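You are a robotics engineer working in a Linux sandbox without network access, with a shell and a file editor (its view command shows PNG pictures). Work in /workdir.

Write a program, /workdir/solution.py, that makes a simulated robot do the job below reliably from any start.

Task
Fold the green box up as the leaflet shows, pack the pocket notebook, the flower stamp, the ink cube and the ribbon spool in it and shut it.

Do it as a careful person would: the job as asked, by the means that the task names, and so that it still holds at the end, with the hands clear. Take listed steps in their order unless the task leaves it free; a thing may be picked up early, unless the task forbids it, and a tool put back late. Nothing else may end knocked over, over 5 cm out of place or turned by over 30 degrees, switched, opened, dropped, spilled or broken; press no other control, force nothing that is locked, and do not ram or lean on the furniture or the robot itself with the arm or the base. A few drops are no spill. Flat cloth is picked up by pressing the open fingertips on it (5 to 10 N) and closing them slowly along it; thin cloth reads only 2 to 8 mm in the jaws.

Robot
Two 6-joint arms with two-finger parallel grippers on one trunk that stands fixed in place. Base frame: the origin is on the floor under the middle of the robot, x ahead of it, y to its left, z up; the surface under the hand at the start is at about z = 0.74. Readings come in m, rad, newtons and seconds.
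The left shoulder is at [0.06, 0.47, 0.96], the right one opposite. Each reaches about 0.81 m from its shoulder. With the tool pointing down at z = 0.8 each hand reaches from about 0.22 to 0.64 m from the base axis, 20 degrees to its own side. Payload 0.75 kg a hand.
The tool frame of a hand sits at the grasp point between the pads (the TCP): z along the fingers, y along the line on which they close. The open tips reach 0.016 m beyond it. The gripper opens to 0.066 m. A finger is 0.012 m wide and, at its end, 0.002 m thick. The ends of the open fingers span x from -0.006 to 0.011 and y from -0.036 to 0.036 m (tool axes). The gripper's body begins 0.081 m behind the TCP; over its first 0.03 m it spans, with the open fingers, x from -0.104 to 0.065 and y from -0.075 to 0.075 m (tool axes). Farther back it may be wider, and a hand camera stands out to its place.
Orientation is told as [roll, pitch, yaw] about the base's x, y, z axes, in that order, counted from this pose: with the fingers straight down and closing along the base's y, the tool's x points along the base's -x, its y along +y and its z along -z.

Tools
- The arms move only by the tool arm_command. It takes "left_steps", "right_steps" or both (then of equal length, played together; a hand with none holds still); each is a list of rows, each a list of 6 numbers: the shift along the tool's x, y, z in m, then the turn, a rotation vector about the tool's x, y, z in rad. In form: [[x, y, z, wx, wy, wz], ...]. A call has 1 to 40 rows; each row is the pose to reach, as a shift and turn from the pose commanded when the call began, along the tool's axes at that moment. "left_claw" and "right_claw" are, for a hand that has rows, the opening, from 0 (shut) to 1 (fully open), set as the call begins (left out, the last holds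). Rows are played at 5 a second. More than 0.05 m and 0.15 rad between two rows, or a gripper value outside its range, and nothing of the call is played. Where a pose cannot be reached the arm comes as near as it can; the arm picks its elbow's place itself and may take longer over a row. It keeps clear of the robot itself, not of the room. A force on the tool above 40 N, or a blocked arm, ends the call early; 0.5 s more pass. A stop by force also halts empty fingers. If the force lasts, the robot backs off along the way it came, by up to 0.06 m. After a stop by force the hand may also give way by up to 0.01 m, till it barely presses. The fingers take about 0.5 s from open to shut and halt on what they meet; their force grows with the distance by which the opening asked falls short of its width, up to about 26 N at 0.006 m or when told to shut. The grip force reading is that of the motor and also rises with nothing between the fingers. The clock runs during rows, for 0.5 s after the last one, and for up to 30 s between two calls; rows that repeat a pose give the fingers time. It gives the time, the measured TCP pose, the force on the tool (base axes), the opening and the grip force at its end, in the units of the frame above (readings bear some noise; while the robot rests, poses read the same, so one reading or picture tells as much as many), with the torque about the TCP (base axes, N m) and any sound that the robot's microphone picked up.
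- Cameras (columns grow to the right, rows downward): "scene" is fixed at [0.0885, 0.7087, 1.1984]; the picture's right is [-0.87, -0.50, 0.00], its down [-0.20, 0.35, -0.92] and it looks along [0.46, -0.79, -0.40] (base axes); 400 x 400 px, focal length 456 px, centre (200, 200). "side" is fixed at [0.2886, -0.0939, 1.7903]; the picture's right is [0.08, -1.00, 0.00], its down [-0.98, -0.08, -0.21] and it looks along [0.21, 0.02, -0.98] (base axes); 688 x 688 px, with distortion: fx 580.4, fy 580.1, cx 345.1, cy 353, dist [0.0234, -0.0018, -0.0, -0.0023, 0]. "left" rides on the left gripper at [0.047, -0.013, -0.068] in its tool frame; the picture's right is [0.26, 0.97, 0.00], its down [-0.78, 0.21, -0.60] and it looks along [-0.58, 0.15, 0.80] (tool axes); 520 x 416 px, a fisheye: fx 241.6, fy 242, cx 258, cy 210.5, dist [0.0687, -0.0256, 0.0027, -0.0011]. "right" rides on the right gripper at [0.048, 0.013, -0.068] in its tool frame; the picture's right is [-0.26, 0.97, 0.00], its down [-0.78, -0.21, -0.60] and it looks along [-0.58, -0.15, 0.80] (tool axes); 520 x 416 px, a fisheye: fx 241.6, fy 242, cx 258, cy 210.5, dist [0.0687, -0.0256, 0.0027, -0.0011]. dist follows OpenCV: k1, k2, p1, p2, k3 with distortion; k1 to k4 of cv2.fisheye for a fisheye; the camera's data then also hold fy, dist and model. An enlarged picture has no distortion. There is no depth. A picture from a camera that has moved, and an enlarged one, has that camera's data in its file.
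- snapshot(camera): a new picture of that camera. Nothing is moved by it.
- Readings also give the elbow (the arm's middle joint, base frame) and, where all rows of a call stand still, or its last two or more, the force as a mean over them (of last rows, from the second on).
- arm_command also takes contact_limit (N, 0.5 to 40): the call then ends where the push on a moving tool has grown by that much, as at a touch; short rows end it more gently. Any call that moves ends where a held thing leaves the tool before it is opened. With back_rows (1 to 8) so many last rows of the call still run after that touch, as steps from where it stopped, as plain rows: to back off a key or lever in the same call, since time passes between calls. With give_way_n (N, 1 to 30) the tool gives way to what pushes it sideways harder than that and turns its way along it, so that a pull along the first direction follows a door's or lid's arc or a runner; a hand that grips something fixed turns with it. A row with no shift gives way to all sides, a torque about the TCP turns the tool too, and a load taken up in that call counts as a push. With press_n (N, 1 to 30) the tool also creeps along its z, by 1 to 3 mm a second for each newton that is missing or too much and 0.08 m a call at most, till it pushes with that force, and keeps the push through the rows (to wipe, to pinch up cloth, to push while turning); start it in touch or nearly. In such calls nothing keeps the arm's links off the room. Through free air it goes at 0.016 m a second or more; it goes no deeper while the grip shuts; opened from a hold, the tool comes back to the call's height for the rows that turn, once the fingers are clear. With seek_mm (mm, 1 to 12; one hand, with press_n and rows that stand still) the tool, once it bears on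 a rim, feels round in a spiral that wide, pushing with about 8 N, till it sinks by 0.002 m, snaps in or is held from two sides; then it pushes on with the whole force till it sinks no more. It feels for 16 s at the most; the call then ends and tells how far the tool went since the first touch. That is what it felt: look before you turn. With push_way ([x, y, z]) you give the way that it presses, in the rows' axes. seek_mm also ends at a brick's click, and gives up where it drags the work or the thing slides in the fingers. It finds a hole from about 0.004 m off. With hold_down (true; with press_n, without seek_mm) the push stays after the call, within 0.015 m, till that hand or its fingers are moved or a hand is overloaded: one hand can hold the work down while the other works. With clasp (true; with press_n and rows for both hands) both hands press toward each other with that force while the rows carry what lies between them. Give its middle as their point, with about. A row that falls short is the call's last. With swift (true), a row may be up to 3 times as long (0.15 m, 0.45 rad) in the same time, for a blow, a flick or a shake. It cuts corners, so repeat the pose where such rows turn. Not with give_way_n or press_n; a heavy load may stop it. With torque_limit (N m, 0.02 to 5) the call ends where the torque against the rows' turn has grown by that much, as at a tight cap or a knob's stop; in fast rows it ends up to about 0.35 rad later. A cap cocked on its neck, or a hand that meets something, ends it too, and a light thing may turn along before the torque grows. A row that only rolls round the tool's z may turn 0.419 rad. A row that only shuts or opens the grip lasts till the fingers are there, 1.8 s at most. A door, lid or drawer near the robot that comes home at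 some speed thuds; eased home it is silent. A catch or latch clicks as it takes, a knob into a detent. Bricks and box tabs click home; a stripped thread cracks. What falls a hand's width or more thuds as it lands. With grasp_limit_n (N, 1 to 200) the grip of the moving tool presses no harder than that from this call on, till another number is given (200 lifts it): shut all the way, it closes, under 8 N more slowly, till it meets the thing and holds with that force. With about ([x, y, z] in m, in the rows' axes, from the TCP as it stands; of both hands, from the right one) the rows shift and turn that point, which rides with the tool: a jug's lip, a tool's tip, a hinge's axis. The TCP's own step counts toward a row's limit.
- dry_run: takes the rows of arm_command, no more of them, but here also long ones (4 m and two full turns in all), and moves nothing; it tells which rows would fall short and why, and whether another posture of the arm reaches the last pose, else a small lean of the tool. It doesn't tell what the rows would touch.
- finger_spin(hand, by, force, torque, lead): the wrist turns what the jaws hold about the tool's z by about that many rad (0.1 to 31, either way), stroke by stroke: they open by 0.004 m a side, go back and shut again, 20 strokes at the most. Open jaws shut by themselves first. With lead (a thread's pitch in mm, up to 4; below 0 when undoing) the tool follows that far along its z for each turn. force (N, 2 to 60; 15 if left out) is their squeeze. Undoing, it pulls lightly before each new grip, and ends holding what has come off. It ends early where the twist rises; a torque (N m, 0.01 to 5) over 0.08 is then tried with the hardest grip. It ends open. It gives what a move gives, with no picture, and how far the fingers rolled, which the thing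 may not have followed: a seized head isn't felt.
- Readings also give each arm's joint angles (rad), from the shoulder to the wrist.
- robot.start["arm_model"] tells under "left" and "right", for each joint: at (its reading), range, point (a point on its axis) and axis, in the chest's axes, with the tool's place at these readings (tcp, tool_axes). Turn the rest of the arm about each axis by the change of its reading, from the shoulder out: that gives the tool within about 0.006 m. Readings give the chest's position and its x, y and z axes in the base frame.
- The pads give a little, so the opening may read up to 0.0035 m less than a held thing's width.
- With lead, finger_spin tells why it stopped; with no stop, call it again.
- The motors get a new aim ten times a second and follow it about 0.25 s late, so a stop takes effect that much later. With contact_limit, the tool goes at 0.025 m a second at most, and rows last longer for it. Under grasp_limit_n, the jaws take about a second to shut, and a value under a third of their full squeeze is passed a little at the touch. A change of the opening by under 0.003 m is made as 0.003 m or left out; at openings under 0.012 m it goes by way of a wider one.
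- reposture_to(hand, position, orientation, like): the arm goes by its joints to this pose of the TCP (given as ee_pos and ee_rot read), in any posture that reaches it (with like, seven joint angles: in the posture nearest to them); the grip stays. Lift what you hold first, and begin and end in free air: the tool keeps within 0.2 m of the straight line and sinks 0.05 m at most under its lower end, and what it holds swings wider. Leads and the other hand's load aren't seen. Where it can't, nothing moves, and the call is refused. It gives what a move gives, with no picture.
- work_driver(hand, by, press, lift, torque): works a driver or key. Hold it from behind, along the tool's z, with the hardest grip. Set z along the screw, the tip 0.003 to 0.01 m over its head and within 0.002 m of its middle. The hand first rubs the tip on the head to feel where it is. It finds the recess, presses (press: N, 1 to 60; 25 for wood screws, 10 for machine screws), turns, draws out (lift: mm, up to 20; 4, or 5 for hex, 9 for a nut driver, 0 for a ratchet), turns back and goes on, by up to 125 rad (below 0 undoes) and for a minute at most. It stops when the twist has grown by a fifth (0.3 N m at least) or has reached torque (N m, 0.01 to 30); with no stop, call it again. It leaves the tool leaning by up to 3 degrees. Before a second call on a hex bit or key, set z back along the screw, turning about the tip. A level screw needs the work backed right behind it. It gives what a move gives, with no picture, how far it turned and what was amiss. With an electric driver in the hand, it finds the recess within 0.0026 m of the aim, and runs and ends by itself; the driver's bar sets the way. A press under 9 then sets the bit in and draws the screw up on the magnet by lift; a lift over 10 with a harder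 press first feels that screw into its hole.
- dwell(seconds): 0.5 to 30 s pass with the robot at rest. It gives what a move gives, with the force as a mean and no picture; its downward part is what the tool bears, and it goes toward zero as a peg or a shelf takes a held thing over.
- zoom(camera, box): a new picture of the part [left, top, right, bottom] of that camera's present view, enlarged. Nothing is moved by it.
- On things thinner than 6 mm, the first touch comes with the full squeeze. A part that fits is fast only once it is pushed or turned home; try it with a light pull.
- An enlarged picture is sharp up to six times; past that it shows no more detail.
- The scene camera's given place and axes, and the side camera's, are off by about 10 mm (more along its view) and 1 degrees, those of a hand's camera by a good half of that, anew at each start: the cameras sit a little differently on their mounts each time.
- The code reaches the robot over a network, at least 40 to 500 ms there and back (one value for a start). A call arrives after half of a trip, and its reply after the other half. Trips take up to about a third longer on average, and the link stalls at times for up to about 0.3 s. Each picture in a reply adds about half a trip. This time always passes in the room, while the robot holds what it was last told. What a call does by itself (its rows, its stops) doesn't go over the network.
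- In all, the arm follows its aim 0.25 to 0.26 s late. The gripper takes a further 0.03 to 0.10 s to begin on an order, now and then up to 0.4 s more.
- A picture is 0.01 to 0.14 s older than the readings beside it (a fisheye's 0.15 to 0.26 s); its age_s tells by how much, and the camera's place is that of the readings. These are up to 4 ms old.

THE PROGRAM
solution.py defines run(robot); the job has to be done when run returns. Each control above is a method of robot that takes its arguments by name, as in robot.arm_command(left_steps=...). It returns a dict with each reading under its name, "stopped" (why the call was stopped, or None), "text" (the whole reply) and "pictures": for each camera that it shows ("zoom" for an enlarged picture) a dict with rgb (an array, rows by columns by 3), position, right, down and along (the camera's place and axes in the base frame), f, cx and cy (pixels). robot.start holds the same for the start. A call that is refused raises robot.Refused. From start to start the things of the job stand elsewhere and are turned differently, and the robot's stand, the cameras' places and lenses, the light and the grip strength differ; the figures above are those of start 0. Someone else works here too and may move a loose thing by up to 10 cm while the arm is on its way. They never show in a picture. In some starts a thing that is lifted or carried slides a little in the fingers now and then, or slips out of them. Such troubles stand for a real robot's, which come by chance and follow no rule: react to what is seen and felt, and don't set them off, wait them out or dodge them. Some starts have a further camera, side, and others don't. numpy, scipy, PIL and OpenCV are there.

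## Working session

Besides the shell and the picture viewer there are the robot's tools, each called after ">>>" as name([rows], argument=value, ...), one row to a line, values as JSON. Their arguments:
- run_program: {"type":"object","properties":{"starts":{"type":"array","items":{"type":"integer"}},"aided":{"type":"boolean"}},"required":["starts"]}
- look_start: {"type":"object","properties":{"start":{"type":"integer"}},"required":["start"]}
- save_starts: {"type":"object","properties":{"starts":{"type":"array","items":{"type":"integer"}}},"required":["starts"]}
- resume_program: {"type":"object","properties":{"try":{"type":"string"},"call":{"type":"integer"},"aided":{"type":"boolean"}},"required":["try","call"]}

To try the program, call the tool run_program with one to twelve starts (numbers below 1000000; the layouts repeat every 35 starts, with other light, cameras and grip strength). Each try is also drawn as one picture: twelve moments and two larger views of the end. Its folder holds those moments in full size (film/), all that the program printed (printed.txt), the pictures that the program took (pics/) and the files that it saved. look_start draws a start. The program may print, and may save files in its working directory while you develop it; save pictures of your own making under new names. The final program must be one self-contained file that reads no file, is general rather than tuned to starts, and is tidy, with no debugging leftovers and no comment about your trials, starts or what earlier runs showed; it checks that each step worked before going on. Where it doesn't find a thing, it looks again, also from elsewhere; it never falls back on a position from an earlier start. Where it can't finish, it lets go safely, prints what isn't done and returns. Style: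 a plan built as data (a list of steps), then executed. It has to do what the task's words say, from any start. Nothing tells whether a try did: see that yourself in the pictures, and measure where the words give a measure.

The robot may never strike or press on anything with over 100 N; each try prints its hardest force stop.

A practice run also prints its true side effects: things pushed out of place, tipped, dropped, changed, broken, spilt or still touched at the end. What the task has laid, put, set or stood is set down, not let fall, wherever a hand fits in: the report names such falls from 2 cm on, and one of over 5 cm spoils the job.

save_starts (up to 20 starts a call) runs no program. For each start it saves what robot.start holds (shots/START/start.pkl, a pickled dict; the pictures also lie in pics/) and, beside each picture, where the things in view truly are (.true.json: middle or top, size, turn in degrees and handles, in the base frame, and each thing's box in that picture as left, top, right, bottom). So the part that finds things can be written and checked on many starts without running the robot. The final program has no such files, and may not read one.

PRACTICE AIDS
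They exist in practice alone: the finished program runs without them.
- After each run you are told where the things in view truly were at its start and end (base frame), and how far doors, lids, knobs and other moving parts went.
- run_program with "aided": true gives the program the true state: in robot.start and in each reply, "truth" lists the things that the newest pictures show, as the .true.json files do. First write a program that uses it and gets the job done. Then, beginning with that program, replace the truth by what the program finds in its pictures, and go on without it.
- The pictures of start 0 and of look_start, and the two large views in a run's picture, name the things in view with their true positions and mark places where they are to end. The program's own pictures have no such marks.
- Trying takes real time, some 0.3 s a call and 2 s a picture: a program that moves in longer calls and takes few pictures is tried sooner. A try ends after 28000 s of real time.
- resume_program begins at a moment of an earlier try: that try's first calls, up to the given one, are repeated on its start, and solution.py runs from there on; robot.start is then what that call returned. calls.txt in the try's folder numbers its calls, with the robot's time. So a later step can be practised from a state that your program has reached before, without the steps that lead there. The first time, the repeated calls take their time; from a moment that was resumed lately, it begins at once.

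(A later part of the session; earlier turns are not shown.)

>>> run_program(starts=[70,80,82,84,89,92,94,98,101,102,103,104])

```text
start 70: the program ran to its end; ended at 2464 s after 1191 calls; force stops 0; side effects: none; picture: runs/118_start70/film.png
truly, at the start (base frame, m): green box middle [0.487, -0.109, 0.741], turned -1.0 degrees; pocket notebook middle [0.627, 0.298, 0.748], turned -35.0 degrees; green box inside top [0.487, -0.107, 0.743], turned -1.0 degrees; flower stamp middle [0.43, 0.277, 0.75], turned 10.0 degrees; ink cube middle [0.37, -0.438, 0.75], turned -88.0 degrees; ribbon spool middle [0.558, -0.429, 0.749], turned -169.0 degrees; green box left front ear middle [0.376, -0.215, 0.741], turned to -0.0 degrees (shut 90.0, open 0.0); green box inner wall middle [0.485, -0.268, 0.741], turned to 0.0 degrees (shut 90.0, open 0.0); green box wall top middle [0.486, -0.241, 0.741], turned to -0.0 degrees (shut 90.0, open 0.0); green box front wall middle [0.486, -0.214, 0.741], turned to -0.0 degrees (shut 90.0, open 0.0); green box left lid wing middle [0.39, 0.101, 0.741], turned to 0.0 degrees (shut 90.0, open 0.0); green box left back ear middle [0.379, -0.003, 0.741], turned to 0.0 degrees (shut 90.0, open 0.0); green box left side middle [0.377, -0.108, 0.741], turned to 0.0 degrees (shut 90.0, open 0.0); green box lid middle [0.49, 0.096, 0.741], turned to 0.0 degrees (shut 90.0, open 0.0); green box right front ear middle [0.596, -0.218, 0.741], turned to -0.0 degrees (shut 90.0, open 0.0); green box back wall middle [0.489, -0.004, 0.741], turned to -0.0 degrees (shut 90.0, open 0.0)
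truly, at the end (base frame, m): green box middle [0.411, -0.057, 0.741], turned -2.0 degrees; pocket notebook middle [0.411, -0.019, 0.751], turned -92.0 degrees; green box inside top [0.411, -0.056, 0.743], turned -2.0 degrees; flower stamp middle [0.434, 0.264, 0.75], turned 10.0 degrees; ink cube middle [0.37, -0.438, 0.75], turned -88.0 degrees; ribbon spool middle [0.398, -0.526, 0.749], turned 147.0 degrees
truly, parts that move: green box left front ear turns from 90 (shut) to 0 (open) degrees: -0 at the start, -51.8 to 144.9 on the way, 89.6 at the end; green box inner wall turns from 90 (shut) to 0 (open) degrees: 0 at the start, 0 to 134.6 on the way, 101.3 at the end; green box wall top turns from 90 (shut) to 0 (open) degrees: -0 at the start, -0.2 to 87.9 on the way, 77.7 at the end; green box front wall turns from 90 (shut) to 0 (open) degrees: -0 at the start, -0.3 to 90.6 on the way, 89.5 at the end; green box left lid wing turns from 90 (shut) to 0 (open) degrees: 0 at the start, 0 to 158.7 on the way, 94.5 at the end; green box left back ear turns from 90 (shut) to 0 (open) degrees: 0 at the start, -51.8 to 150.8 on the way, 89.1 at the end; green box left side turns from 90 (shut) to 0 (open) degrees: 0 at the start, 0 to 152.6 on the way, 89.4 at the end; green box lid turns from 90 (shut) to 0 (open) degrees: 0 at the start, -2.5 to 11.1 on the way, -0.2 at the end
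While trying to pack the pocket notebook: the arm stopped in row 7 (left hand): the held thing left the tool.
While trying to pack the ribbon spool: the ribbon spool's place in the box is taken.
While trying to pack the ribbon spool: the ribbon spool's place in the box is taken.
While trying to pack the ribbon spool: the ribbon spool's place in the box is taken.
While trying to pack the ribbon spool: the ribbon spool's place in the box is taken.
While trying to pack the ribbon spool: the ribbon spool's place in the box is taken.
Not done: pack the ribbon spool, pack the flower stamp, pack the ink cube, shut the lid

start 80: the program ran to its end; ended at 2427 s after 1178 calls; force stops 0; side effects: none; picture: runs/118_start80/film.png
truly, at the start (base frame, m): green box middle [0.456, 0.056, 0.741], turned 170.0 degrees; pocket notebook middle [0.279, 0.148, 0.748], turned -95.0 degrees; green box inside top [0.456, 0.055, 0.743], turned 170.0 degrees; flower stamp middle [0.452, 0.357, 0.75], turned -49.0 degrees; ink cube middle [0.598, -0.301, 0.75], turned 87.0 degrees; ribbon spool middle [0.29, -0.305, 0.749], turned 136.0 degrees; green box right front ear middle [0.367, 0.182, 0.741], turned to -0.0 degrees (shut 90.0, open 0.0); green box right lid wing middle [0.32, -0.131, 0.741], turned to 0.0 degrees (shut 90.0, open 0.0); green box front wall middle [0.475, 0.16, 0.741], turned to -0.0 degrees (shut 90.0, open 0.0); green box wall top middle [0.48, 0.186, 0.741], turned to -0.0 degrees (shut 90.0, open 0.0); green box right side middle [0.348, 0.076, 0.741], turned to 0.0 degrees (shut 90.0, open 0.0); green box inner wall middle [0.485, 0.212, 0.741], turned to 0.0 degrees (shut 90.0, open 0.0); green box lid middle [0.419,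 -0.146, 0.741], turned to 0.0 degrees (shut 90.0, open 0.0); green box right back ear middle [0.329, -0.027, 0.741], turned to 0.0 degrees (shut 90.0, open 0.0); green box back wall middle [0.437, -0.047, 0.741], turned to -0.0 degrees (shut 90.0, open 0.0); green box lid flap middle [0.402, -0.24, 0.741], turned to 0.0 degrees (shut 90.0, open 0.0)
truly, at the end (base frame, m): green box middle [0.406, -0.037, 0.741], turned -179.0 degrees; green box inside top [0.406, -0.038, 0.743], turned -179.0 degrees; ink cube middle [0.455, -0.01, 0.753], turned 91.0 degrees; ribbon spool middle [0.406, -0.009, 0.752], turned 102.0 degrees
truly, parts that move: green box right front ear turns from 90 (shut) to 0 (open) degrees: -0 at the start, -72 to 144.9 on the way, 89.6 at the end; green box right lid wing turns from 90 (shut) to 0 (open) degrees: 0 at the start, 0 to 158.6 on the way, 94.2 at the end; green box front wall turns from 90 (shut) to 0 (open) degrees: -0 at the start, -0.2 to 90.6 on the way, 89.5 at the end; green box wall top turns from 90 (shut) to 0 (open) degrees: -0 at the start, -0.2 to 87.7 on the way, 80.7 at the end; green box right side turns from 90 (shut) to 0 (open) degrees: 0 at the start, -0.3 to 158.7 on the way, 89.7 at the end; green box inner wall turns from 90 (shut) to 0 (open) degrees: 0 at the start, 0 to 127.5 on the way, 98.3 at the end; green box lid turns from 90 (shut) to 0 (open) degrees: 0 at the start, -3.6 to 95 on the way, 94.8 at the end; green box right back ear turns from 90 (shut) to 0 (open) degrees: 0 at the start, -71.9 to 154 on the way, 89.4 at the end
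While trying to lift the left side: the card clung to a fingertip.
The box is folded, packed and shut.

start 82: the program ran to its end; ended at 2812 s after 1421 calls; force stops 0; side effects: none; picture: runs/118_start82/film.png
truly, at the start (base frame, m): green box middle [0.324, 0.016, 0.741], turned 27.0 degrees; pocket notebook middle [0.334, 0.406, 0.748], turned 33.0 degrees; green box inside top [0.324, 0.017, 0.743], turned 27.0 degrees; flower stamp middle [0.435, 0.268, 0.75], turned 91.0 degrees; ink cube middle [0.474, -0.249, 0.75], turned -18.0 degrees; ribbon spool middle [0.349, -0.246, 0.749], turned -158.0 degrees; green box inner wall middle [0.397, -0.125, 0.741], turned to 0.0 degrees (shut 90.0, open 0.0); green box wall top middle [0.385, -0.102, 0.741], turned to -0.0 degrees (shut 90.0, open 0.0); green box front wall middle [0.373, -0.078, 0.741], turned to -0.0 degrees (shut 90.0, open 0.0); green box right back ear middle [0.374, 0.159, 0.741], turned to 0.0 degrees (shut 90.0, open 0.0); green box left front ear middle [0.276, -0.13, 0.741], turned to -0.0 degrees (shut 90.0, open 0.0); green box right lid wing middle [0.317, 0.247, 0.741], turned to 0.0 degrees (shut 90.0, open 0.0); green box right front ear middle [0.472, -0.029, 0.741], turned to -0.0 degrees (shut 90.0, open 0.0); green box back wall middle [0.276, 0.109, 0.741], turned to -0.0 degrees (shut 90.0, open 0.0); green box right side middle [0.422, 0.067, 0.741], turned to 0.0 degrees (shut 90.0, open 0.0); green box lid middle [0.23, 0.198, 0.741], turned to -0.0 degrees (shut 90.0, open 0.0)
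truly, at the end (base frame, m): green box middle [0.404, -0.013, 0.741], turned 0.0 degrees; pocket notebook middle [0.405, 0.025, 0.751], turned -90.0 degrees; green box inside top [0.404, -0.012, 0.743], turned 0.0 degrees; flower stamp middle [0.355, -0.039, 0.753], turned 0.0 degrees; ink cube middle [0.455, -0.038, 0.753], turned 1.0 degrees
truly, parts that move: green box inner wall turns from 90 (shut) to 0 (open) degrees: 0 at the start, 0 to 131.5 on the way, 98.6 at the end; green box wall top turns from 90 (shut) to 0 (open) degrees: -0 at the start, -0.4 to 88.6 on the way, 80.4 at the end; green box front wall turns from 90 (shut) to 0 (open) degrees: -0 at the start, -0.2 to 90.6 on the way, 89.5 at the end; green box right back ear turns from 90 (shut) to 0 (open) degrees: 0 at the start, -77 to 155.9 on the way, 90.6 at the end; green box left front ear turns from 90 (shut) to 0 (open) degrees: -0 at the start, -73.6 to 144.6 on the way, 89.6 at the end; green box right lid wing turns from 90 (shut) to 0 (open) degrees: 0 at the start, 0 to 155.1 on the way, 92.2 at the end; green box right front ear turns from 90 (shut) to 0 (open) degrees: -0 at the start, -77 to 145.4 on the way, 89.6 at the end; green box back wall turns from 90 (shut) to 0 (open) degrees: -0 at the start, -1.2 to 90.6 on the way, 87.5 at the end
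While trying to lift the right lid wing: the right lid wing does not come off the table.
While trying to pack the pocket notebook: the jaws missed the pocket notebook.
The box is folded, packed and shut.

start 84: the program ran to its end; ended at 2684 s after 1141 calls; force stops 0; side effects: none; picture: runs/118_start84/film.png
truly, at the start (base frame, m): green box middle [0.312, -0.069, 0.741], turned -174.0 degrees; pocket notebook middle [0.444, 0.236, 0.748], turned -159.0 degrees; green box inside top [0.312, -0.071, 0.743], turned -174.0 degrees; flower stamp middle [0.572, 0.359, 0.75], turned 143.0 degrees; ink cube middle [0.454, -0.394, 0.75], turned 53.0 degrees; ribbon spool middle [0.358, -0.458, 0.749], turned 135.0 degrees; green box inner wall middle [0.295, 0.089, 0.741], turned to 0.0 degrees (shut 90.0, open 0.0); green box wall top middle [0.298, 0.062, 0.741], turned to -0.0 degrees (shut 90.0, open 0.0); green box lid middle [0.333, -0.273, 0.741], turned to 0.0 degrees (shut 90.0, open 0.0); green box front wall middle [0.301, 0.036, 0.741], turned to -0.0 degrees (shut 90.0, open 0.0); green box back wall middle [0.323, -0.174, 0.741], turned to -0.0 degrees (shut 90.0, open 0.0); green box left front ear middle [0.41, 0.049, 0.741], turned to -0.0 degrees (shut 90.0, open 0.0); green box left lid wing middle [0.433, -0.266, 0.741], turned to 0.0 degrees (shut 90.0, open 0.0); green box left back ear middle [0.432, -0.162, 0.741], turned to 0.0 degrees (shut 90.0, open 0.0); green box right lid wing middle [0.234, -0.287, 0.741], turned to 0.0 degrees (shut 90.0, open 0.0); green box lid flap middle [0.343, -0.368, 0.741], turned to 0.0 degrees (shut 90.0, open 0.0)
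truly, at the end (base frame, m): green box middle [0.418, -0.047, 0.741], turned 180.0 degrees; pocket notebook middle [0.421, -0.086, 0.751], turned -91.0 degrees; green box inside top [0.418, -0.048, 0.743], turned 180.0 degrees; flower stamp middle [0.366, -0.02, 0.753], turned 89.0 degrees; ink cube middle [0.468, -0.019, 0.753], turned -90.0 degrees; ribbon spool middle [0.418, -0.016, 0.752], turned 158.0 degrees
truly, parts that move: green box inner wall turns from 90 (shut) to 0 (open) degrees: 0 at the start, 0 to 134.1 on the way, 99.1 at the end; green box wall top turns from 90 (shut) to 0 (open) degrees: -0 at the start, -0.2 to 88.1 on the way, 79.9 at the end; green box lid turns from 90 (shut) to 0 (open) degrees: 0 at the start, -2.4 to 93 on the way, 92.9 at the end; green box front wall turns from 90 (shut) to 0 (open) degrees: -0 at the start, -0.3 to 90.7 on the way, 89.5 at the end; green box back wall turns from 90 (shut) to 0 (open) degrees: -0 at the start, -1.3 to 90.6 on the way, 87.4 at the end; green box left front ear turns from 90 (shut) to 0 (open) degrees: -0 at the start, -76.3 to 143.6 on the way, 89.6 at the end; green box left lid wing turns from 90 (shut) to 0 (open) degrees: 0 at the start, 0 to 158.8 on the way, 94.5 at the end; green box left back ear turns from 90 (shut) to 0 (open) degrees: 0 at the start, -76.3 to 155.3 on the way, 90 at the end
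The box is folded, packed and shut.

start 89: the program ran to its end; ended at 2358 s after 1174 calls; force stops 0; side effects: none; picture: runs/118_start89/film.png
truly, at the start (base frame, m): green box middle [0.286, -0.124, 0.741], turned 2.0 degrees; pocket notebook middle [0.33, 0.373, 0.748], turned 119.0 degrees; green box inside top [0.286, -0.122, 0.743], turned 2.0 degrees; flower stamp middle [0.435, 0.229, 0.75], turned 45.0 degrees; ink cube middle [0.517, -0.314, 0.75], turned -147.0 degrees; ribbon spool middle [0.425, -0.369, 0.749], turned 111.0 degrees; green box right lid wing middle [0.377, 0.089, 0.741], turned to 0.0 degrees (shut 90.0, open 0.0); green box right front ear middle [0.4, -0.226, 0.741], turned to -0.0 degrees (shut 90.0, open 0.0); green box lid middle [0.278, 0.082, 0.741], turned to 0.0 degrees (shut 90.0, open 0.0); green box right back ear middle [0.391, -0.015, 0.741], turned to 0.0 degrees (shut 90.0, open 0.0); green box back wall middle [0.282, -0.018, 0.741], turned to -0.0 degrees (shut 90.0, open 0.0); green box lid flap middle [0.274, 0.177, 0.741], turned to 0.0 degrees (shut 90.0, open 0.0); green box inner wall middle [0.292, -0.282, 0.741], turned to 0.0 degrees (shut 90.0, open 0.0); green box wall top middle [0.291, -0.256, 0.741], turned to -0.0 degrees (shut 90.0, open 0.0); green box front wall middle [0.29, -0.229, 0.741], turned to -0.0 degrees (shut 90.0, open 0.0); green box left lid wing middle [0.177, 0.081, 0.741], turned to 0.0 degrees (shut 90.0, open 0.0)
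truly, at the end (base frame, m): green box middle [0.386, -0.02, 0.741], turned 0.0 degrees; pocket notebook middle [0.381, 0.019, 0.751], turned 90.0 degrees; green box inside top [0.386, -0.018, 0.743], turned 0.0 degrees; flower stamp middle [0.33, -0.045, 0.753], turned 1.0 degrees; ink cube middle [0.441, -0.044, 0.753], turned -90.0 degrees; ribbon spool middle [0.386, -0.047, 0.752], turned 123.0 degrees
truly, parts that move: green box right lid wing turns from 90 (shut) to 0 (open) degrees: 0 at the start, 0 to 158.3 on the way, 94.1 at the end; green box right front ear turns from 90 (shut) to 0 (open) degrees: -0 at the start, -77 to 147.1 on the way, 89.6 at the end; green box lid turns from 90 (shut) to 0 (open) degrees: 0 at the start, -2.4 to 95 on the way, 93.5 at the end; green box right back ear turns from 90 (shut) to 0 (open) degrees: 0 at the start, -76.9 to 155.4 on the way, 89.5 at the end; green box back wall turns from 90 (shut) to 0 (open) degrees: -0 at the start, -1.4 to 90.5 on the way, 87.4 at the end; green box lid flap turns from 90 (shut) to 0 (open) degrees: 0 at the start, -0.1 to 140.2 on the way, 86.2 at the end; green box inner wall turns from 90 (shut) to 0 (open) degrees: 0 at the start, 0 to 131.9 on the way, 100.7 at the end; green box wall top turns from 90 (shut) to 0 (open) degrees: -0 at the start, -0.2 to 87 on the way, 78.3 at the end
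The box is folded, packed and shut.

start 92: the program ran to its end; ended at 2514 s after 1111 calls; force stops 0; side effects: none; picture: runs/118_start92/film.png
truly, at the start (base frame, m): green box middle [0.337, -0.133, 0.741], turned 29.0 degrees; pocket notebook middle [0.366, 0.324, 0.748], turned 19.0 degrees; green box inside top [0.336, -0.131, 0.743], turned 29.0 degrees; flower stamp middle [0.29, 0.2, 0.75], turned -4.0 degrees; ink cube middle [0.256, -0.353, 0.75], turned -158.0 degrees; ribbon spool middle [0.428, -0.369, 0.749], turned -48.0 degrees; green box inner wall middle [0.414, -0.271, 0.741], turned to 0.0 degrees (shut 90.0, open 0.0); green box wall top middle [0.401, -0.248, 0.741], turned to -0.0 degrees (shut 90.0, open 0.0); green box front wall middle [0.388, -0.225, 0.741], turned to -0.0 degrees (shut 90.0, open 0.0); green box right lid wing middle [0.323, 0.098, 0.741], turned to 0.0 degrees (shut 90.0, open 0.0); green box right back ear middle [0.382, 0.012, 0.741], turned to 0.0 degrees (shut 90.0, open 0.0); green box left front ear middle [0.293, -0.28, 0.741], turned to -0.0 degrees (shut 90.0, open 0.0); green box lid middle [0.237, 0.047, 0.741], turned to -0.0 degrees (shut 90.0, open 0.0); green box back wall middle [0.285, -0.041, 0.741], turned to -0.0 degrees (shut 90.0, open 0.0); green box right front ear middle [0.485, -0.173, 0.741], turned to -0.0 degrees (shut 90.0, open 0.0); green box right side middle [0.433, -0.079, 0.741], turned to 0.0 degrees (shut 90.0, open 0.0)
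truly, at the end (base frame, m): green box middle [0.41, -0.018, 0.741], turned -1.0 degrees; pocket notebook middle [0.409, 0.02, 0.751], turned -91.0 degrees; green box inside top [0.41, -0.016, 0.743], turned -1.0 degrees; flower stamp middle [0.357, -0.043, 0.753], turned -91.0 degrees; ink cube middle [0.458, -0.044, 0.753], turned -1.0 degrees; ribbon spool middle [0.408, -0.046, 0.752], turned -48.0 degrees
truly, parts that move: green box inner wall turns from 90 (shut) to 0 (open) degrees: 0 at the start, 0 to 131.7 on the way, 98.8 at the end; green box wall top turns from 90 (shut) to 0 (open) degrees: -0 at the start, -0.1 to 88.8 on the way, 80.2 at the end; green box front wall turns from 90 (shut) to 0 (open) degrees: -0 at the start, -0.3 to 90.7 on the way, 89.5 at the end; green box right lid wing turns from 90 (shut) to 0 (open) degrees: 0 at the start, 0 to 155.7 on the way, 92.6 at the end; green box right back ear turns from 90 (shut) to 0 (open) degrees: 0 at the start, -75.9 to 149.5 on the way, 89.4 at the end; green box left front ear turns from 90 (shut) to 0 (open) degrees: -0 at the start, -73.9 to 143.3 on the way, 89.6 at the end; green box lid turns from 90 (shut) to 0 (open) degrees: -0 at the start, -0.9 to 94.5 on the way, 94 at the end; green box back wall turns from 90 (shut) to 0 (open) degrees: -0 at the start, -1.3 to 90.5 on the way, 87.5 at the end
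The box is folded, packed and shut.

start 94: the program ran to its end; ended at 2671 s after 1316 calls; force stops 0; side effects: none; picture: runs/118_start94/film.png
truly, at the start (base frame, m): green box middle [0.284, 0.22, 0.741], turned -158.0 degrees; pocket notebook middle [0.274, 0.479, 0.748], turned -16.0 degrees; green box inside top [0.285, 0.218, 0.743], turned -158.0 degrees; flower stamp middle [0.377, 0.463, 0.75], turned -51.0 degrees; ink cube middle [0.284, -0.145, 0.75], turned 100.0 degrees; ribbon spool middle [0.37, -0.243, 0.749], turned 45.0 degrees; green box right lid wing middle [0.268, -0.011, 0.741], turned to 0.0 degrees (shut 90.0, open 0.0); green box lid middle [0.36, 0.029, 0.741], turned to 0.0 degrees (shut 90.0, open 0.0); green box right back ear middle [0.221, 0.082, 0.741], turned to 0.0 degrees (shut 90.0, open 0.0); green box back wall middle [0.323, 0.122, 0.741], turned to -0.0 degrees (shut 90.0, open 0.0); green box lid flap middle [0.395, -0.06, 0.741], turned to 0.0 degrees (shut 90.0, open 0.0); green box left lid wing middle [0.454, 0.063, 0.741], turned to 0.0 degrees (shut 90.0, open 0.0); green box right side middle [0.182, 0.179, 0.741], turned to 0.0 degrees (shut 90.0, open 0.0); green box left back ear middle [0.425, 0.163, 0.741], turned to 0.0 degrees (shut 90.0, open 0.0); green box left front ear middle [0.347, 0.36, 0.741], turned to -0.0 degrees (shut 90.0, open 0.0); green box left side middle [0.387, 0.26, 0.741], turned to 0.0 degrees (shut 90.0, open 0.0)
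truly, at the end (base frame, m): green box middle [0.407, -0.041, 0.741], turned -179.0 degrees; pocket notebook middle [0.409, -0.08, 0.751], turned -89.0 degrees; green box inside top [0.407, -0.043, 0.743], turned -179.0 degrees; flower stamp middle [0.356, -0.013, 0.753], turned -89.0 degrees; ink cube middle [0.46, -0.014, 0.753], turned -179.0 degrees
truly, parts that move: green box right lid wing turns from 90 (shut) to 0 (open) degrees: 0 at the start, 0 to 158.1 on the way, 93.9 at the end; green box lid turns from 90 (shut) to 0 (open) degrees: 0 at the start, -2.9 to 93.9 on the way, 91.7 at the end; green box right back ear turns from 90 (shut) to 0 (open) degrees: 0 at the start, -74.6 to 155.1 on the way, 89.4 at the end; green box back wall turns from 90 (shut) to 0 (open) degrees: -0 at the start, -1.2 to 90.5 on the way, 87.2 at the end; green box lid flap turns from 90 (shut) to 0 (open) degrees: 0 at the start, -0.1 to 141.8 on the way, 87.8 at the end; green box left lid wing turns from 90 (shut) to 0 (open) degrees: 0 at the start, 0 to 159.9 on the way, 94.9 at the end; green box right side turns from 90 (shut) to 0 (open) degrees: 0 at the start, 0 to 159.5 on the way, 90.6 at the end; green box left back ear turns from 90 (shut) to 0 (open) degrees: 0 at the start, -75.9 to 155.9 on the way, 89.4 at the end
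The box is folded, packed and shut.

start 98: the program ran to its end; ended at 2324 s after 1078 calls; force stops 0; side effects: none; picture: runs/118_start98/film.png
truly, at the start (base frame, m): green box middle [0.443, -0.07, 0.741], turned -9.0 degrees; pocket notebook middle [0.247, 0.379, 0.748], turned -100.0 degrees; green box inside top [0.443, -0.069, 0.743], turned -9.0 degrees; flower stamp middle [0.226, 0.24, 0.75], turned -166.0 degrees; ink cube middle [0.23, -0.429, 0.75], turned 38.0 degrees; ribbon spool middle [0.316, -0.374, 0.749], turned 111.0 degrees; green box left back ear middle [0.351, 0.051, 0.741], turned to 0.0 degrees (shut 90.0, open 0.0); green box left lid wing middle [0.378, 0.151, 0.741], turned to 0.0 degrees (shut 90.0, open 0.0); green box inner wall middle [0.417, -0.227, 0.741], turned to 0.0 degrees (shut 90.0, open 0.0); green box wall top middle [0.422, -0.201, 0.741], turned to -0.0 degrees (shut 90.0, open 0.0); green box back wall middle [0.46, 0.033, 0.741], turned to -0.0 degrees (shut 90.0, open 0.0); green box front wall middle [0.426, -0.174, 0.741], turned to -0.0 degrees (shut 90.0, open 0.0); green box left side middle [0.334, -0.053, 0.741], turned to 0.0 degrees (shut 90.0, open 0.0); green box lid middle [0.476, 0.132, 0.741], turned to 0.0 degrees (shut 90.0, open 0.0); green box left front ear middle [0.317, -0.159, 0.741], turned to -0.0 degrees (shut 90.0, open 0.0); green box right front ear middle [0.534, -0.194, 0.741], turned to -0.0 degrees (shut 90.0, open 0.0)
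truly, at the end (base frame, m): green box middle [0.408, 0.041, 0.741], turned -13.0 degrees; pocket notebook middle [0.416, 0.077, 0.751], turned 77.0 degrees; green box inside top [0.408, 0.043, 0.743], turned -13.0 degrees; flower stamp middle [0.452, 0.007, 0.753], turned -14.0 degrees; ink cube middle [0.23, -0.429, 0.75], turned 38.0 degrees; ribbon spool middle [0.4, 0.015, 0.752], turned 63.0 degrees; green box lid flap middle [0.459, 0.272, 0.872], turned to 84.0 degrees (shut 90.0, open 0.0)
truly, parts that move: green box left back ear turns from 90 (shut) to 0 (open) degrees: 0 at the start, -69.5 to 155 on the way, 89.4 at the end; green box left lid wing turns from 90 (shut) to 0 (open) degrees: 0 at the start, 0 to 157.5 on the way, 93.8 at the end; green box inner wall turns from 90 (shut) to 0 (open) degrees: 0 at the start, 0 to 128.6 on the way, 98 at the end; green box wall top turns from 90 (shut) to 0 (open) degrees: -0 at the start, -0.1 to 87.7 on the way, 81 at the end; green box back wall turns from 90 (shut) to 0 (open) degrees: -0 at the start, -1.3 to 41.9 on the way, 30.5 at the end; green box front wall turns from 90 (shut) to 0 (open) degrees: -0 at the start, -0.2 to 90.7 on the way, 89.5 at the end; green box left side turns from 90 (shut) to 0 (open) degrees: 0 at the start, 0 to 157.9 on the way, 89.4 at the end; green box lid turns from 90 (shut) to 0 (open) degrees: 0 at the start, -0.4 to 17.4 on the way, 5.3 at the end
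While trying to pack the ink cube: no grip takes the ink cube where it belongs.
While trying to pack the ink cube: no grip takes the ink cube where it belongs.
While trying to pack the ink cube: no grip takes the ink cube where it belongs.
While trying to pack the ink cube: no grip takes the ink cube where it belongs.
While trying to pack the ink cube: no grip takes the ink cube where it belongs.
Not done: pack the ink cube, shut the lid

start 101: the program ran to its end; ended at 2345 s after 1083 calls; force stops 0; side effects: none; picture: runs/118_start101/film.png
truly, at the start (base frame, m): green box middle [0.421, -0.15, 0.741], turned 8.0 degrees; pocket notebook middle [0.44, 0.251, 0.748], turned -59.0 degrees; green box inside top [0.421, -0.148, 0.743], turned 8.0 degrees; flower stamp middle [0.523, 0.352, 0.75], turned 54.0 degrees; ink cube middle [0.327, -0.439, 0.75], turned -134.0 degrees; ribbon spool middle [0.444, -0.395, 0.749], turned -139.0 degrees; green box left lid wing middle [0.292, 0.041, 0.741], turned to 0.0 degrees (shut 90.0, open 0.0); green box lid middle [0.391, 0.053, 0.741], turned to 0.0 degrees (shut 90.0, open 0.0); green box inner wall middle [0.444, -0.307, 0.741], turned to 0.0 degrees (shut 90.0, open 0.0); green box wall top middle [0.44, -0.281, 0.741], turned to -0.0 degrees (shut 90.0, open 0.0); green box lid flap middle [0.377, 0.148, 0.741], turned to 0.0 degrees (shut 90.0, open 0.0); green box front wall middle [0.436, -0.254, 0.741], turned to -0.0 degrees (shut 90.0, open 0.0); green box back wall middle [0.406, -0.046, 0.741], turned to -0.0 degrees (shut 90.0, open 0.0); green box left back ear middle [0.297, -0.063, 0.741], turned to 0.0 degrees (shut 90.0, open 0.0); green box left front ear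 middle [0.328, -0.272, 0.741], turned to -0.0 degrees (shut 90.0, open 0.0); green box right lid wing middle [0.49, 0.071, 0.741], turned to 0.0 degrees (shut 90.0, open 0.0)
truly, at the end (base frame, m): green box middle [0.407, -0.008, 0.741], turned 0.0 degrees; pocket notebook middle [0.406, 0.028, 0.751], turned -88.0 degrees; green box inside top [0.407, -0.006, 0.743], turned 0.0 degrees; flower stamp middle [0.354, -0.035, 0.753], turned -90.0 degrees; ink cube middle [0.455, -0.035, 0.753], turned -1.0 degrees; ribbon spool middle [0.406, -0.039, 0.752], turned -133.0 degrees
truly, parts that move: green box left lid wing turns from 90 (shut) to 0 (open) degrees: 0 at the start, 0 to 157.2 on the way, 93.3 at the end; green box lid turns from 90 (shut) to 0 (open) degrees: 0 at the start, -2.5 to 94 on the way, 92.9 at the end; green box inner wall turns from 90 (shut) to 0 (open) degrees: 0 at the start, -0.1 to 126.7 on the way, 99.7 at the end; green box wall top turns from 90 (shut) to 0 (open) degrees: -0 at the start, -0.1 to 87.2 on the way, 79.3 at the end; green box lid flap turns from 90 (shut) to 0 (open) degrees: 0 at the start, 0 to 140 on the way, 86.7 at the end; green box front wall turns from 90 (shut) to 0 (open) degrees: -0 at the start, -0.2 to 90.6 on the way, 89.5 at the end; green box back wall turns from 90 (shut) to 0 (open) degrees: -0 at the start, -1.2 to 90.5 on the way, 87.3 at the end; green box left back ear turns from 90 (shut) to 0 (open) degrees: 0 at the start, -73 to 154.7 on the way, 89.5 at the end
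The box is folded, packed and shut.

start 102: the program ran to its end; ended at 2993 s after 1317 calls; force stops 0; side effects: none; picture: runs/118_start102/film.png
truly, at the start (base frame, m): green box middle [0.41, 0.154, 0.741], turned -11.0 degrees; pocket notebook middle [0.597, 0.552, 0.748], turned -105.0 degrees; green box inside top [0.411, 0.155, 0.743], turned -11.0 degrees; flower stamp middle [0.687, 0.296, 0.75], turned 118.0 degrees; ink cube middle [0.429, -0.323, 0.75], turned 155.0 degrees; ribbon spool middle [0.432, -0.14, 0.749], turned 78.0 degrees; green box back wall middle [0.43, 0.257, 0.741], turned to -0.0 degrees (shut 90.0, open 0.0); green box left back ear middle [0.322, 0.277, 0.741], turned to 0.0 degrees (shut 90.0, open 0.0); green box lid middle [0.449, 0.355, 0.741], turned to 0.0 degrees (shut 90.0, open 0.0); green box left lid wing middle [0.351, 0.377, 0.741], turned to 0.0 degrees (shut 90.0, open 0.0); green box right back ear middle [0.538, 0.236, 0.741], turned to 0.0 degrees (shut 90.0, open 0.0); green box left side middle [0.302, 0.174, 0.741], turned to 0.0 degrees (shut 90.0, open 0.0); green box inner wall middle [0.381, -0.002, 0.741], turned to 0.0 degrees (shut 90.0, open 0.0); green box right lid wing middle [0.548, 0.34, 0.741], turned to 0.0 degrees (shut 90.0, open 0.0); green box wall top middle [0.386, 0.024, 0.741], turned to -0.0 degrees (shut 90.0, open 0.0); green box right side middle [0.518, 0.133, 0.741], turned to 0.0 degrees (shut 90.0, open 0.0)
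truly, at the end (base frame, m): green box middle [0.41, -0.017, 0.741], turned -1.0 degrees; pocket notebook middle [0.409, 0.021, 0.751], turned -91.0 degrees; green box inside top [0.41, -0.015, 0.743], turned -1.0 degrees; flower stamp middle [0.357, -0.044, 0.753], turned -1.0 degrees; ribbon spool middle [0.408, -0.048, 0.752], turned -2.0 degrees
truly, parts that move: green box back wall turns from 90 (shut) to 0 (open) degrees: -0 at the start, -1.5 to 90.5 on the way, 87.5 at the end; green box left back ear turns from 90 (shut) to 0 (open) degrees: 0 at the start, -70.1 to 153.4 on the way, 89.4 at the end; green box lid turns from 90 (shut) to 0 (open) degrees: 0 at the start, -0.4 to 95 on the way, 94.3 at the end; green box left lid wing turns from 90 (shut) to 0 (open) degrees: 0 at the start, 0 to 160.4 on the way, 95.3 at the end; green box right back ear turns from 90 (shut) to 0 (open) degrees: 0 at the start, -76.2 to 156 on the way, 89.4 at the end; green box left side turns from 90 (shut) to 0 (open) degrees: 0 at the start, -0.2 to 158.1 on the way, 90.2 at the end; green box inner wall turns from 90 (shut) to 0 (open) degrees: 0 at the start, 0 to 135.2 on the way, 103 at the end; green box right lid wing turns from 90 (shut) to 0 (open) degrees: 0 at the start, 0 to 159.2 on the way, 93.9 at the end
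While trying to lift the right side: the card clung to a fingertip.
The box is folded, packed and shut.

start 103: the program ran to its end; ended at 2340 s after 1146 calls; force stops 0; side effects: none; picture: runs/118_start103/film.png
truly, at the start (base frame, m): green box middle [0.436, -0.004, 0.741], turned 25.0 degrees; pocket notebook middle [0.529, 0.308, 0.748], turned -36.0 degrees; green box inside top [0.435, -0.003, 0.743], turned 25.0 degrees; flower stamp middle [0.418, 0.423, 0.75], turned -44.0 degrees; ink cube middle [0.328, -0.406, 0.75], turned 24.0 degrees; ribbon spool middle [0.394, -0.305, 0.749], turned 89.0 degrees; green box left front ear middle [0.381, -0.148, 0.741], turned to -0.0 degrees (shut 90.0, open 0.0); green box front wall middle [0.48, -0.1, 0.741], turned to -0.0 degrees (shut 90.0, open 0.0); green box wall top middle [0.491, -0.124, 0.741], turned to -0.0 degrees (shut 90.0, open 0.0); green box inner wall middle [0.502, -0.148, 0.741], turned to 0.0 degrees (shut 90.0, open 0.0); green box left side middle [0.335, -0.05, 0.741], turned to 0.0 degrees (shut 90.0, open 0.0); green box lid middle [0.35, 0.182, 0.741], turned to 0.0 degrees (shut 90.0, open 0.0); green box left lid wing middle [0.257, 0.143, 0.741], turned to 0.0 degrees (shut 90.0, open 0.0); green box right front ear middle [0.58, -0.056, 0.741], turned to -0.0 degrees (shut 90.0, open 0.0); green box back wall middle [0.391, 0.091, 0.741], turned to -0.0 degrees (shut 90.0, open 0.0); green box left back ear middle [0.292, 0.045, 0.741], turned to 0.0 degrees (shut 90.0, open 0.0)
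truly, at the end (base frame, m): green box middle [0.41, -0.017, 0.741], turned -1.0 degrees; pocket notebook middle [0.412, 0.019, 0.751], turned -91.0 degrees; green box inside top [0.41, -0.016, 0.743], turned -1.0 degrees; flower stamp middle [0.358, -0.041, 0.753], turned -91.0 degrees; ink cube middle [0.461, -0.044, 0.753], turned 89.0 degrees; ribbon spool middle [0.409, -0.047, 0.752], turned 31.0 degrees
truly, parts that move: green box left front ear turns from 90 (shut) to 0 (open) degrees: -0 at the start, -73.1 to 145.2 on the way, 89.6 at the end; green box front wall turns from 90 (shut) to 0 (open) degrees: -0 at the start, -0.2 to 90.6 on the way, 89.5 at the end; green box wall top turns from 90 (shut) to 0 (open) degrees: -0 at the start, -0.2 to 87.2 on the way, 78.9 at the end; green box inner wall turns from 90 (shut) to 0 (open) degrees: 0 at the start, 0 to 133.4 on the way, 100.1 at the end; green box left side turns from 90 (shut) to 0 (open) degrees: 0 at the start, 0 to 159.1 on the way, 89.7 at the end; green box lid turns from 90 (shut) to 0 (open) degrees: 0 at the start, -1.3 to 95 on the way, 93.6 at the end; green box left lid wing turns from 90 (shut) to 0 (open) degrees: 0 at the start, 0 to 157.8 on the way, 93.9 at the end; green box right front ear turns from 90 (shut) to 0 (open) degrees: -0 at the start, -77.2 to 144.3 on the way, 89.6 at the end
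The box is folded, packed and shut.

start 104: the program ran to its end; ended at 2849 s after 1454 calls; force stops 0; side effects: none; picture: runs/118_start104/film.png
truly, at the start (base frame, m): green box middle [0.331, 0.099, 0.741], turned -138.0 degrees; pocket notebook middle [0.286, 0.367, 0.748], turned 100.0 degrees; green box inside top [0.332, 0.098, 0.743], turned -138.0 degrees; flower stamp middle [0.418, 0.325, 0.75], turned -40.0 degrees; ink cube middle [0.292, -0.333, 0.75], turned 120.0 degrees; ribbon spool middle [0.56, -0.212, 0.749], turned -139.0 degrees; green box left front ear middle [0.341, 0.252, 0.741], turned to -0.0 degrees (shut 90.0, open 0.0); green box right back ear middle [0.319, -0.052, 0.741], turned to 0.0 degrees (shut 90.0, open 0.0); green box right lid wing middle [0.396, -0.123, 0.741], turned to 0.0 degrees (shut 90.0, open 0.0); green box left side middle [0.413, 0.173, 0.741], turned to 0.0 degrees (shut 90.0, open 0.0); green box front wall middle [0.261, 0.177, 0.741], turned to -0.0 degrees (shut 90.0, open 0.0); green box wall top middle [0.243, 0.197, 0.741], turned to -0.0 degrees (shut 90.0, open 0.0); green box back wall middle [0.402, 0.021, 0.741], turned to -0.0 degrees (shut 90.0, open 0.0); green box lid middle [0.468, -0.054, 0.741], turned to 0.0 degrees (shut 90.0, open 0.0); green box inner wall middle [0.225, 0.217, 0.741], turned to 0.0 degrees (shut 90.0, open 0.0); green box right side middle [0.249, 0.025, 0.741], turned to 0.0 degrees (shut 90.0, open 0.0)
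truly, at the end (base frame, m): green box middle [0.407, -0.046, 0.741], turned 179.0 degrees; pocket notebook middle [0.408, -0.083, 0.751], turned 88.0 degrees; green box inside top [0.407, -0.048, 0.743], turned 179.0 degrees; ink cube middle [0.462, -0.024, 0.753], turned 0.0 degrees; ribbon spool middle [0.408, -0.018, 0.752], turned -79.0 degrees
truly, parts that move: green box left front ear turns from 90 (shut) to 0 (open) degrees: -0 at the start, -75.9 to 146.7 on the way, 89.6 at the end; green box right back ear turns from 90 (shut) to 0 (open) degrees: 0 at the start, -71.6 to 152.9 on the way, 89.5 at the end; green box right lid wing turns from 90 (shut) to 0 (open) degrees: 0 at the start, 0 to 158.9 on the way, 94.3 at the end; green box left side turns from 90 (shut) to 0 (open) degrees: 0 at the start, 0 to 160 on the way, 89.6 at the end; green box front wall turns from 90 (shut) to 0 (open) degrees: -0 at the start, -0.3 to 90.7 on the way, 89.5 at the end; green box wall top turns from 90 (shut) to 0 (open) degrees: -0 at the start, -0 to 88.4 on the way, 80.4 at the end; green box back wall turns from 90 (shut) to 0 (open) degrees: -0 at the start, -1.7 to 90.5 on the way, 87.4 at the end; green box lid turns from 90 (shut) to 0 (open) degrees: 0 at the start, -0.3 to 93.9 on the way, 93.4 at the end
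The box is folded, packed and shut.
```

```bash
cd /workdir; cp solution.py old/fallback118.py; ls runs/118_start70; tail -5 runs/118_start70/calls.txt | cut -c1-300; grep -n -i 'left the tool' runs/118_start70/calls.txt | cut -c1-300 | tail -5; ls runs/118_start70/pics | sort -n | grep png | tail -60 | tr '\n' ' '
```

```text
calls.txt
film
film.png
pics
printed.txt
solution.py
1187 2453.9 s reposture_to
1188 2458.1 s arm_command
1189 2458.9 s reposture_to
1190 2462.8 s arm_command
1191 2463.6 s reposture_to
1021_left.png 1022_right.png 1023_zoom.png 1024_zoom.png 1029_left.png 1045_left.png 1046_right.png 1047_zoom.png 1048_zoom.png 1049_scene.png 1050_side.png 1055_left.png 1065_left.png 1066_zoom.png 1067_zoom.png 1072_left.png 1077_left.png 1078_right.png 1079_zoom.png 1080_zoom.png 1085_right.png 1100_right.png 1112_left.png 1113_right.png 1114_zoom.png 1115_zoom.png 1116_scene.png 1117_side.png 1122_right.png 1138_right.png 1149_left.png 1150_right.png 1151_zoom.png 1152_zoom.png 1153_scene.png 1154_side.png 1159_right.png 1168_right.png 1179_left.png 1180_right.png 1181_zoom.png 1182_zoom.png 1183_scene.png 1184_side.png 1189_right.png 1201_right.png 1212_left.png 1213_right.png 1214_zoom.png 1215_zoom.png 1216_scene.png 1217_side.png 1222_right.png 1232_right.png 1243_left.png 1244_right.png 1245_zoom.png 1246_zoom.png 1247_scene.png 1248_side.png 
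```

View /workdir/runs/118_start70/film.png

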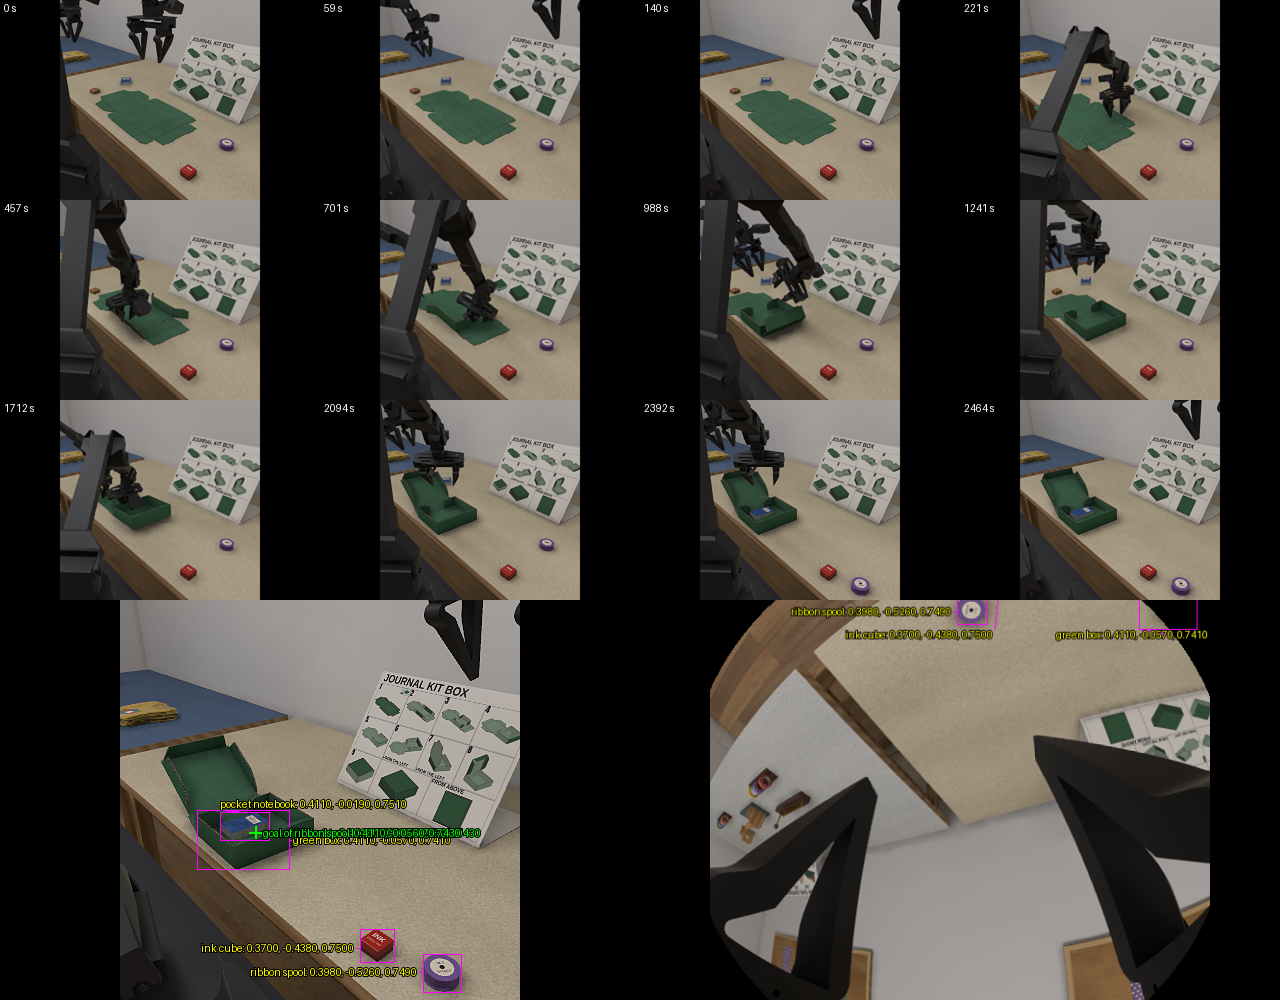

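>>> save_starts(starts=[70,98])

```text
shots/70: start.pkl, pics/000_scene.true.json, pics/000_right.true.json, pics/000_left.true.json, pics/000_side.true.json
shots/98: start.pkl, pics/000_scene.true.json, pics/000_right.true.json, pics/000_left.true.json, pics/000_side.true.json
```

```bash
cd /workdir; ls runs/118_start70/pics | sort -n | grep png | head -40 | tr '\n' ' '; cat runs/118_start70/pics/$(ls runs/118_start70/pics | grep zoom.json | head -1)
```

```text
000_left.png 000_right.png 000_scene.png 000_side.png 008_scene.png 009_side.png 016_left.png 017_right.png 023_left.png 027_left.png 030_left.png 034_left.png 037_left.png 041_left.png 044_left.png 048_left.png 051_left.png 058_right.png 061_right.png 065_right.png 069_right.png 073_right.png 077_right.png 081_right.png 084_right.png 088_right.png 092_zoom.png 094_scene.png 095_zoom.png 096_side.png 100_scene.png 101_side.png 107_right.png 108_zoom.png 109_zoom.png 129_left.png 130_right.png 132_zoom.png 133_zoom.png 139_right.png {"position": [0.006, -0.7726, 1.1969], "right": [0.7817, -0.6237, 0.0], "down": [-0.2661, -0.3335, -0.9044], "along": [0.5641, 0.707, -0.4266], "f": 632.5, "cx": 231.5, "cy": 145.2, "age_s": 0.027}
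```

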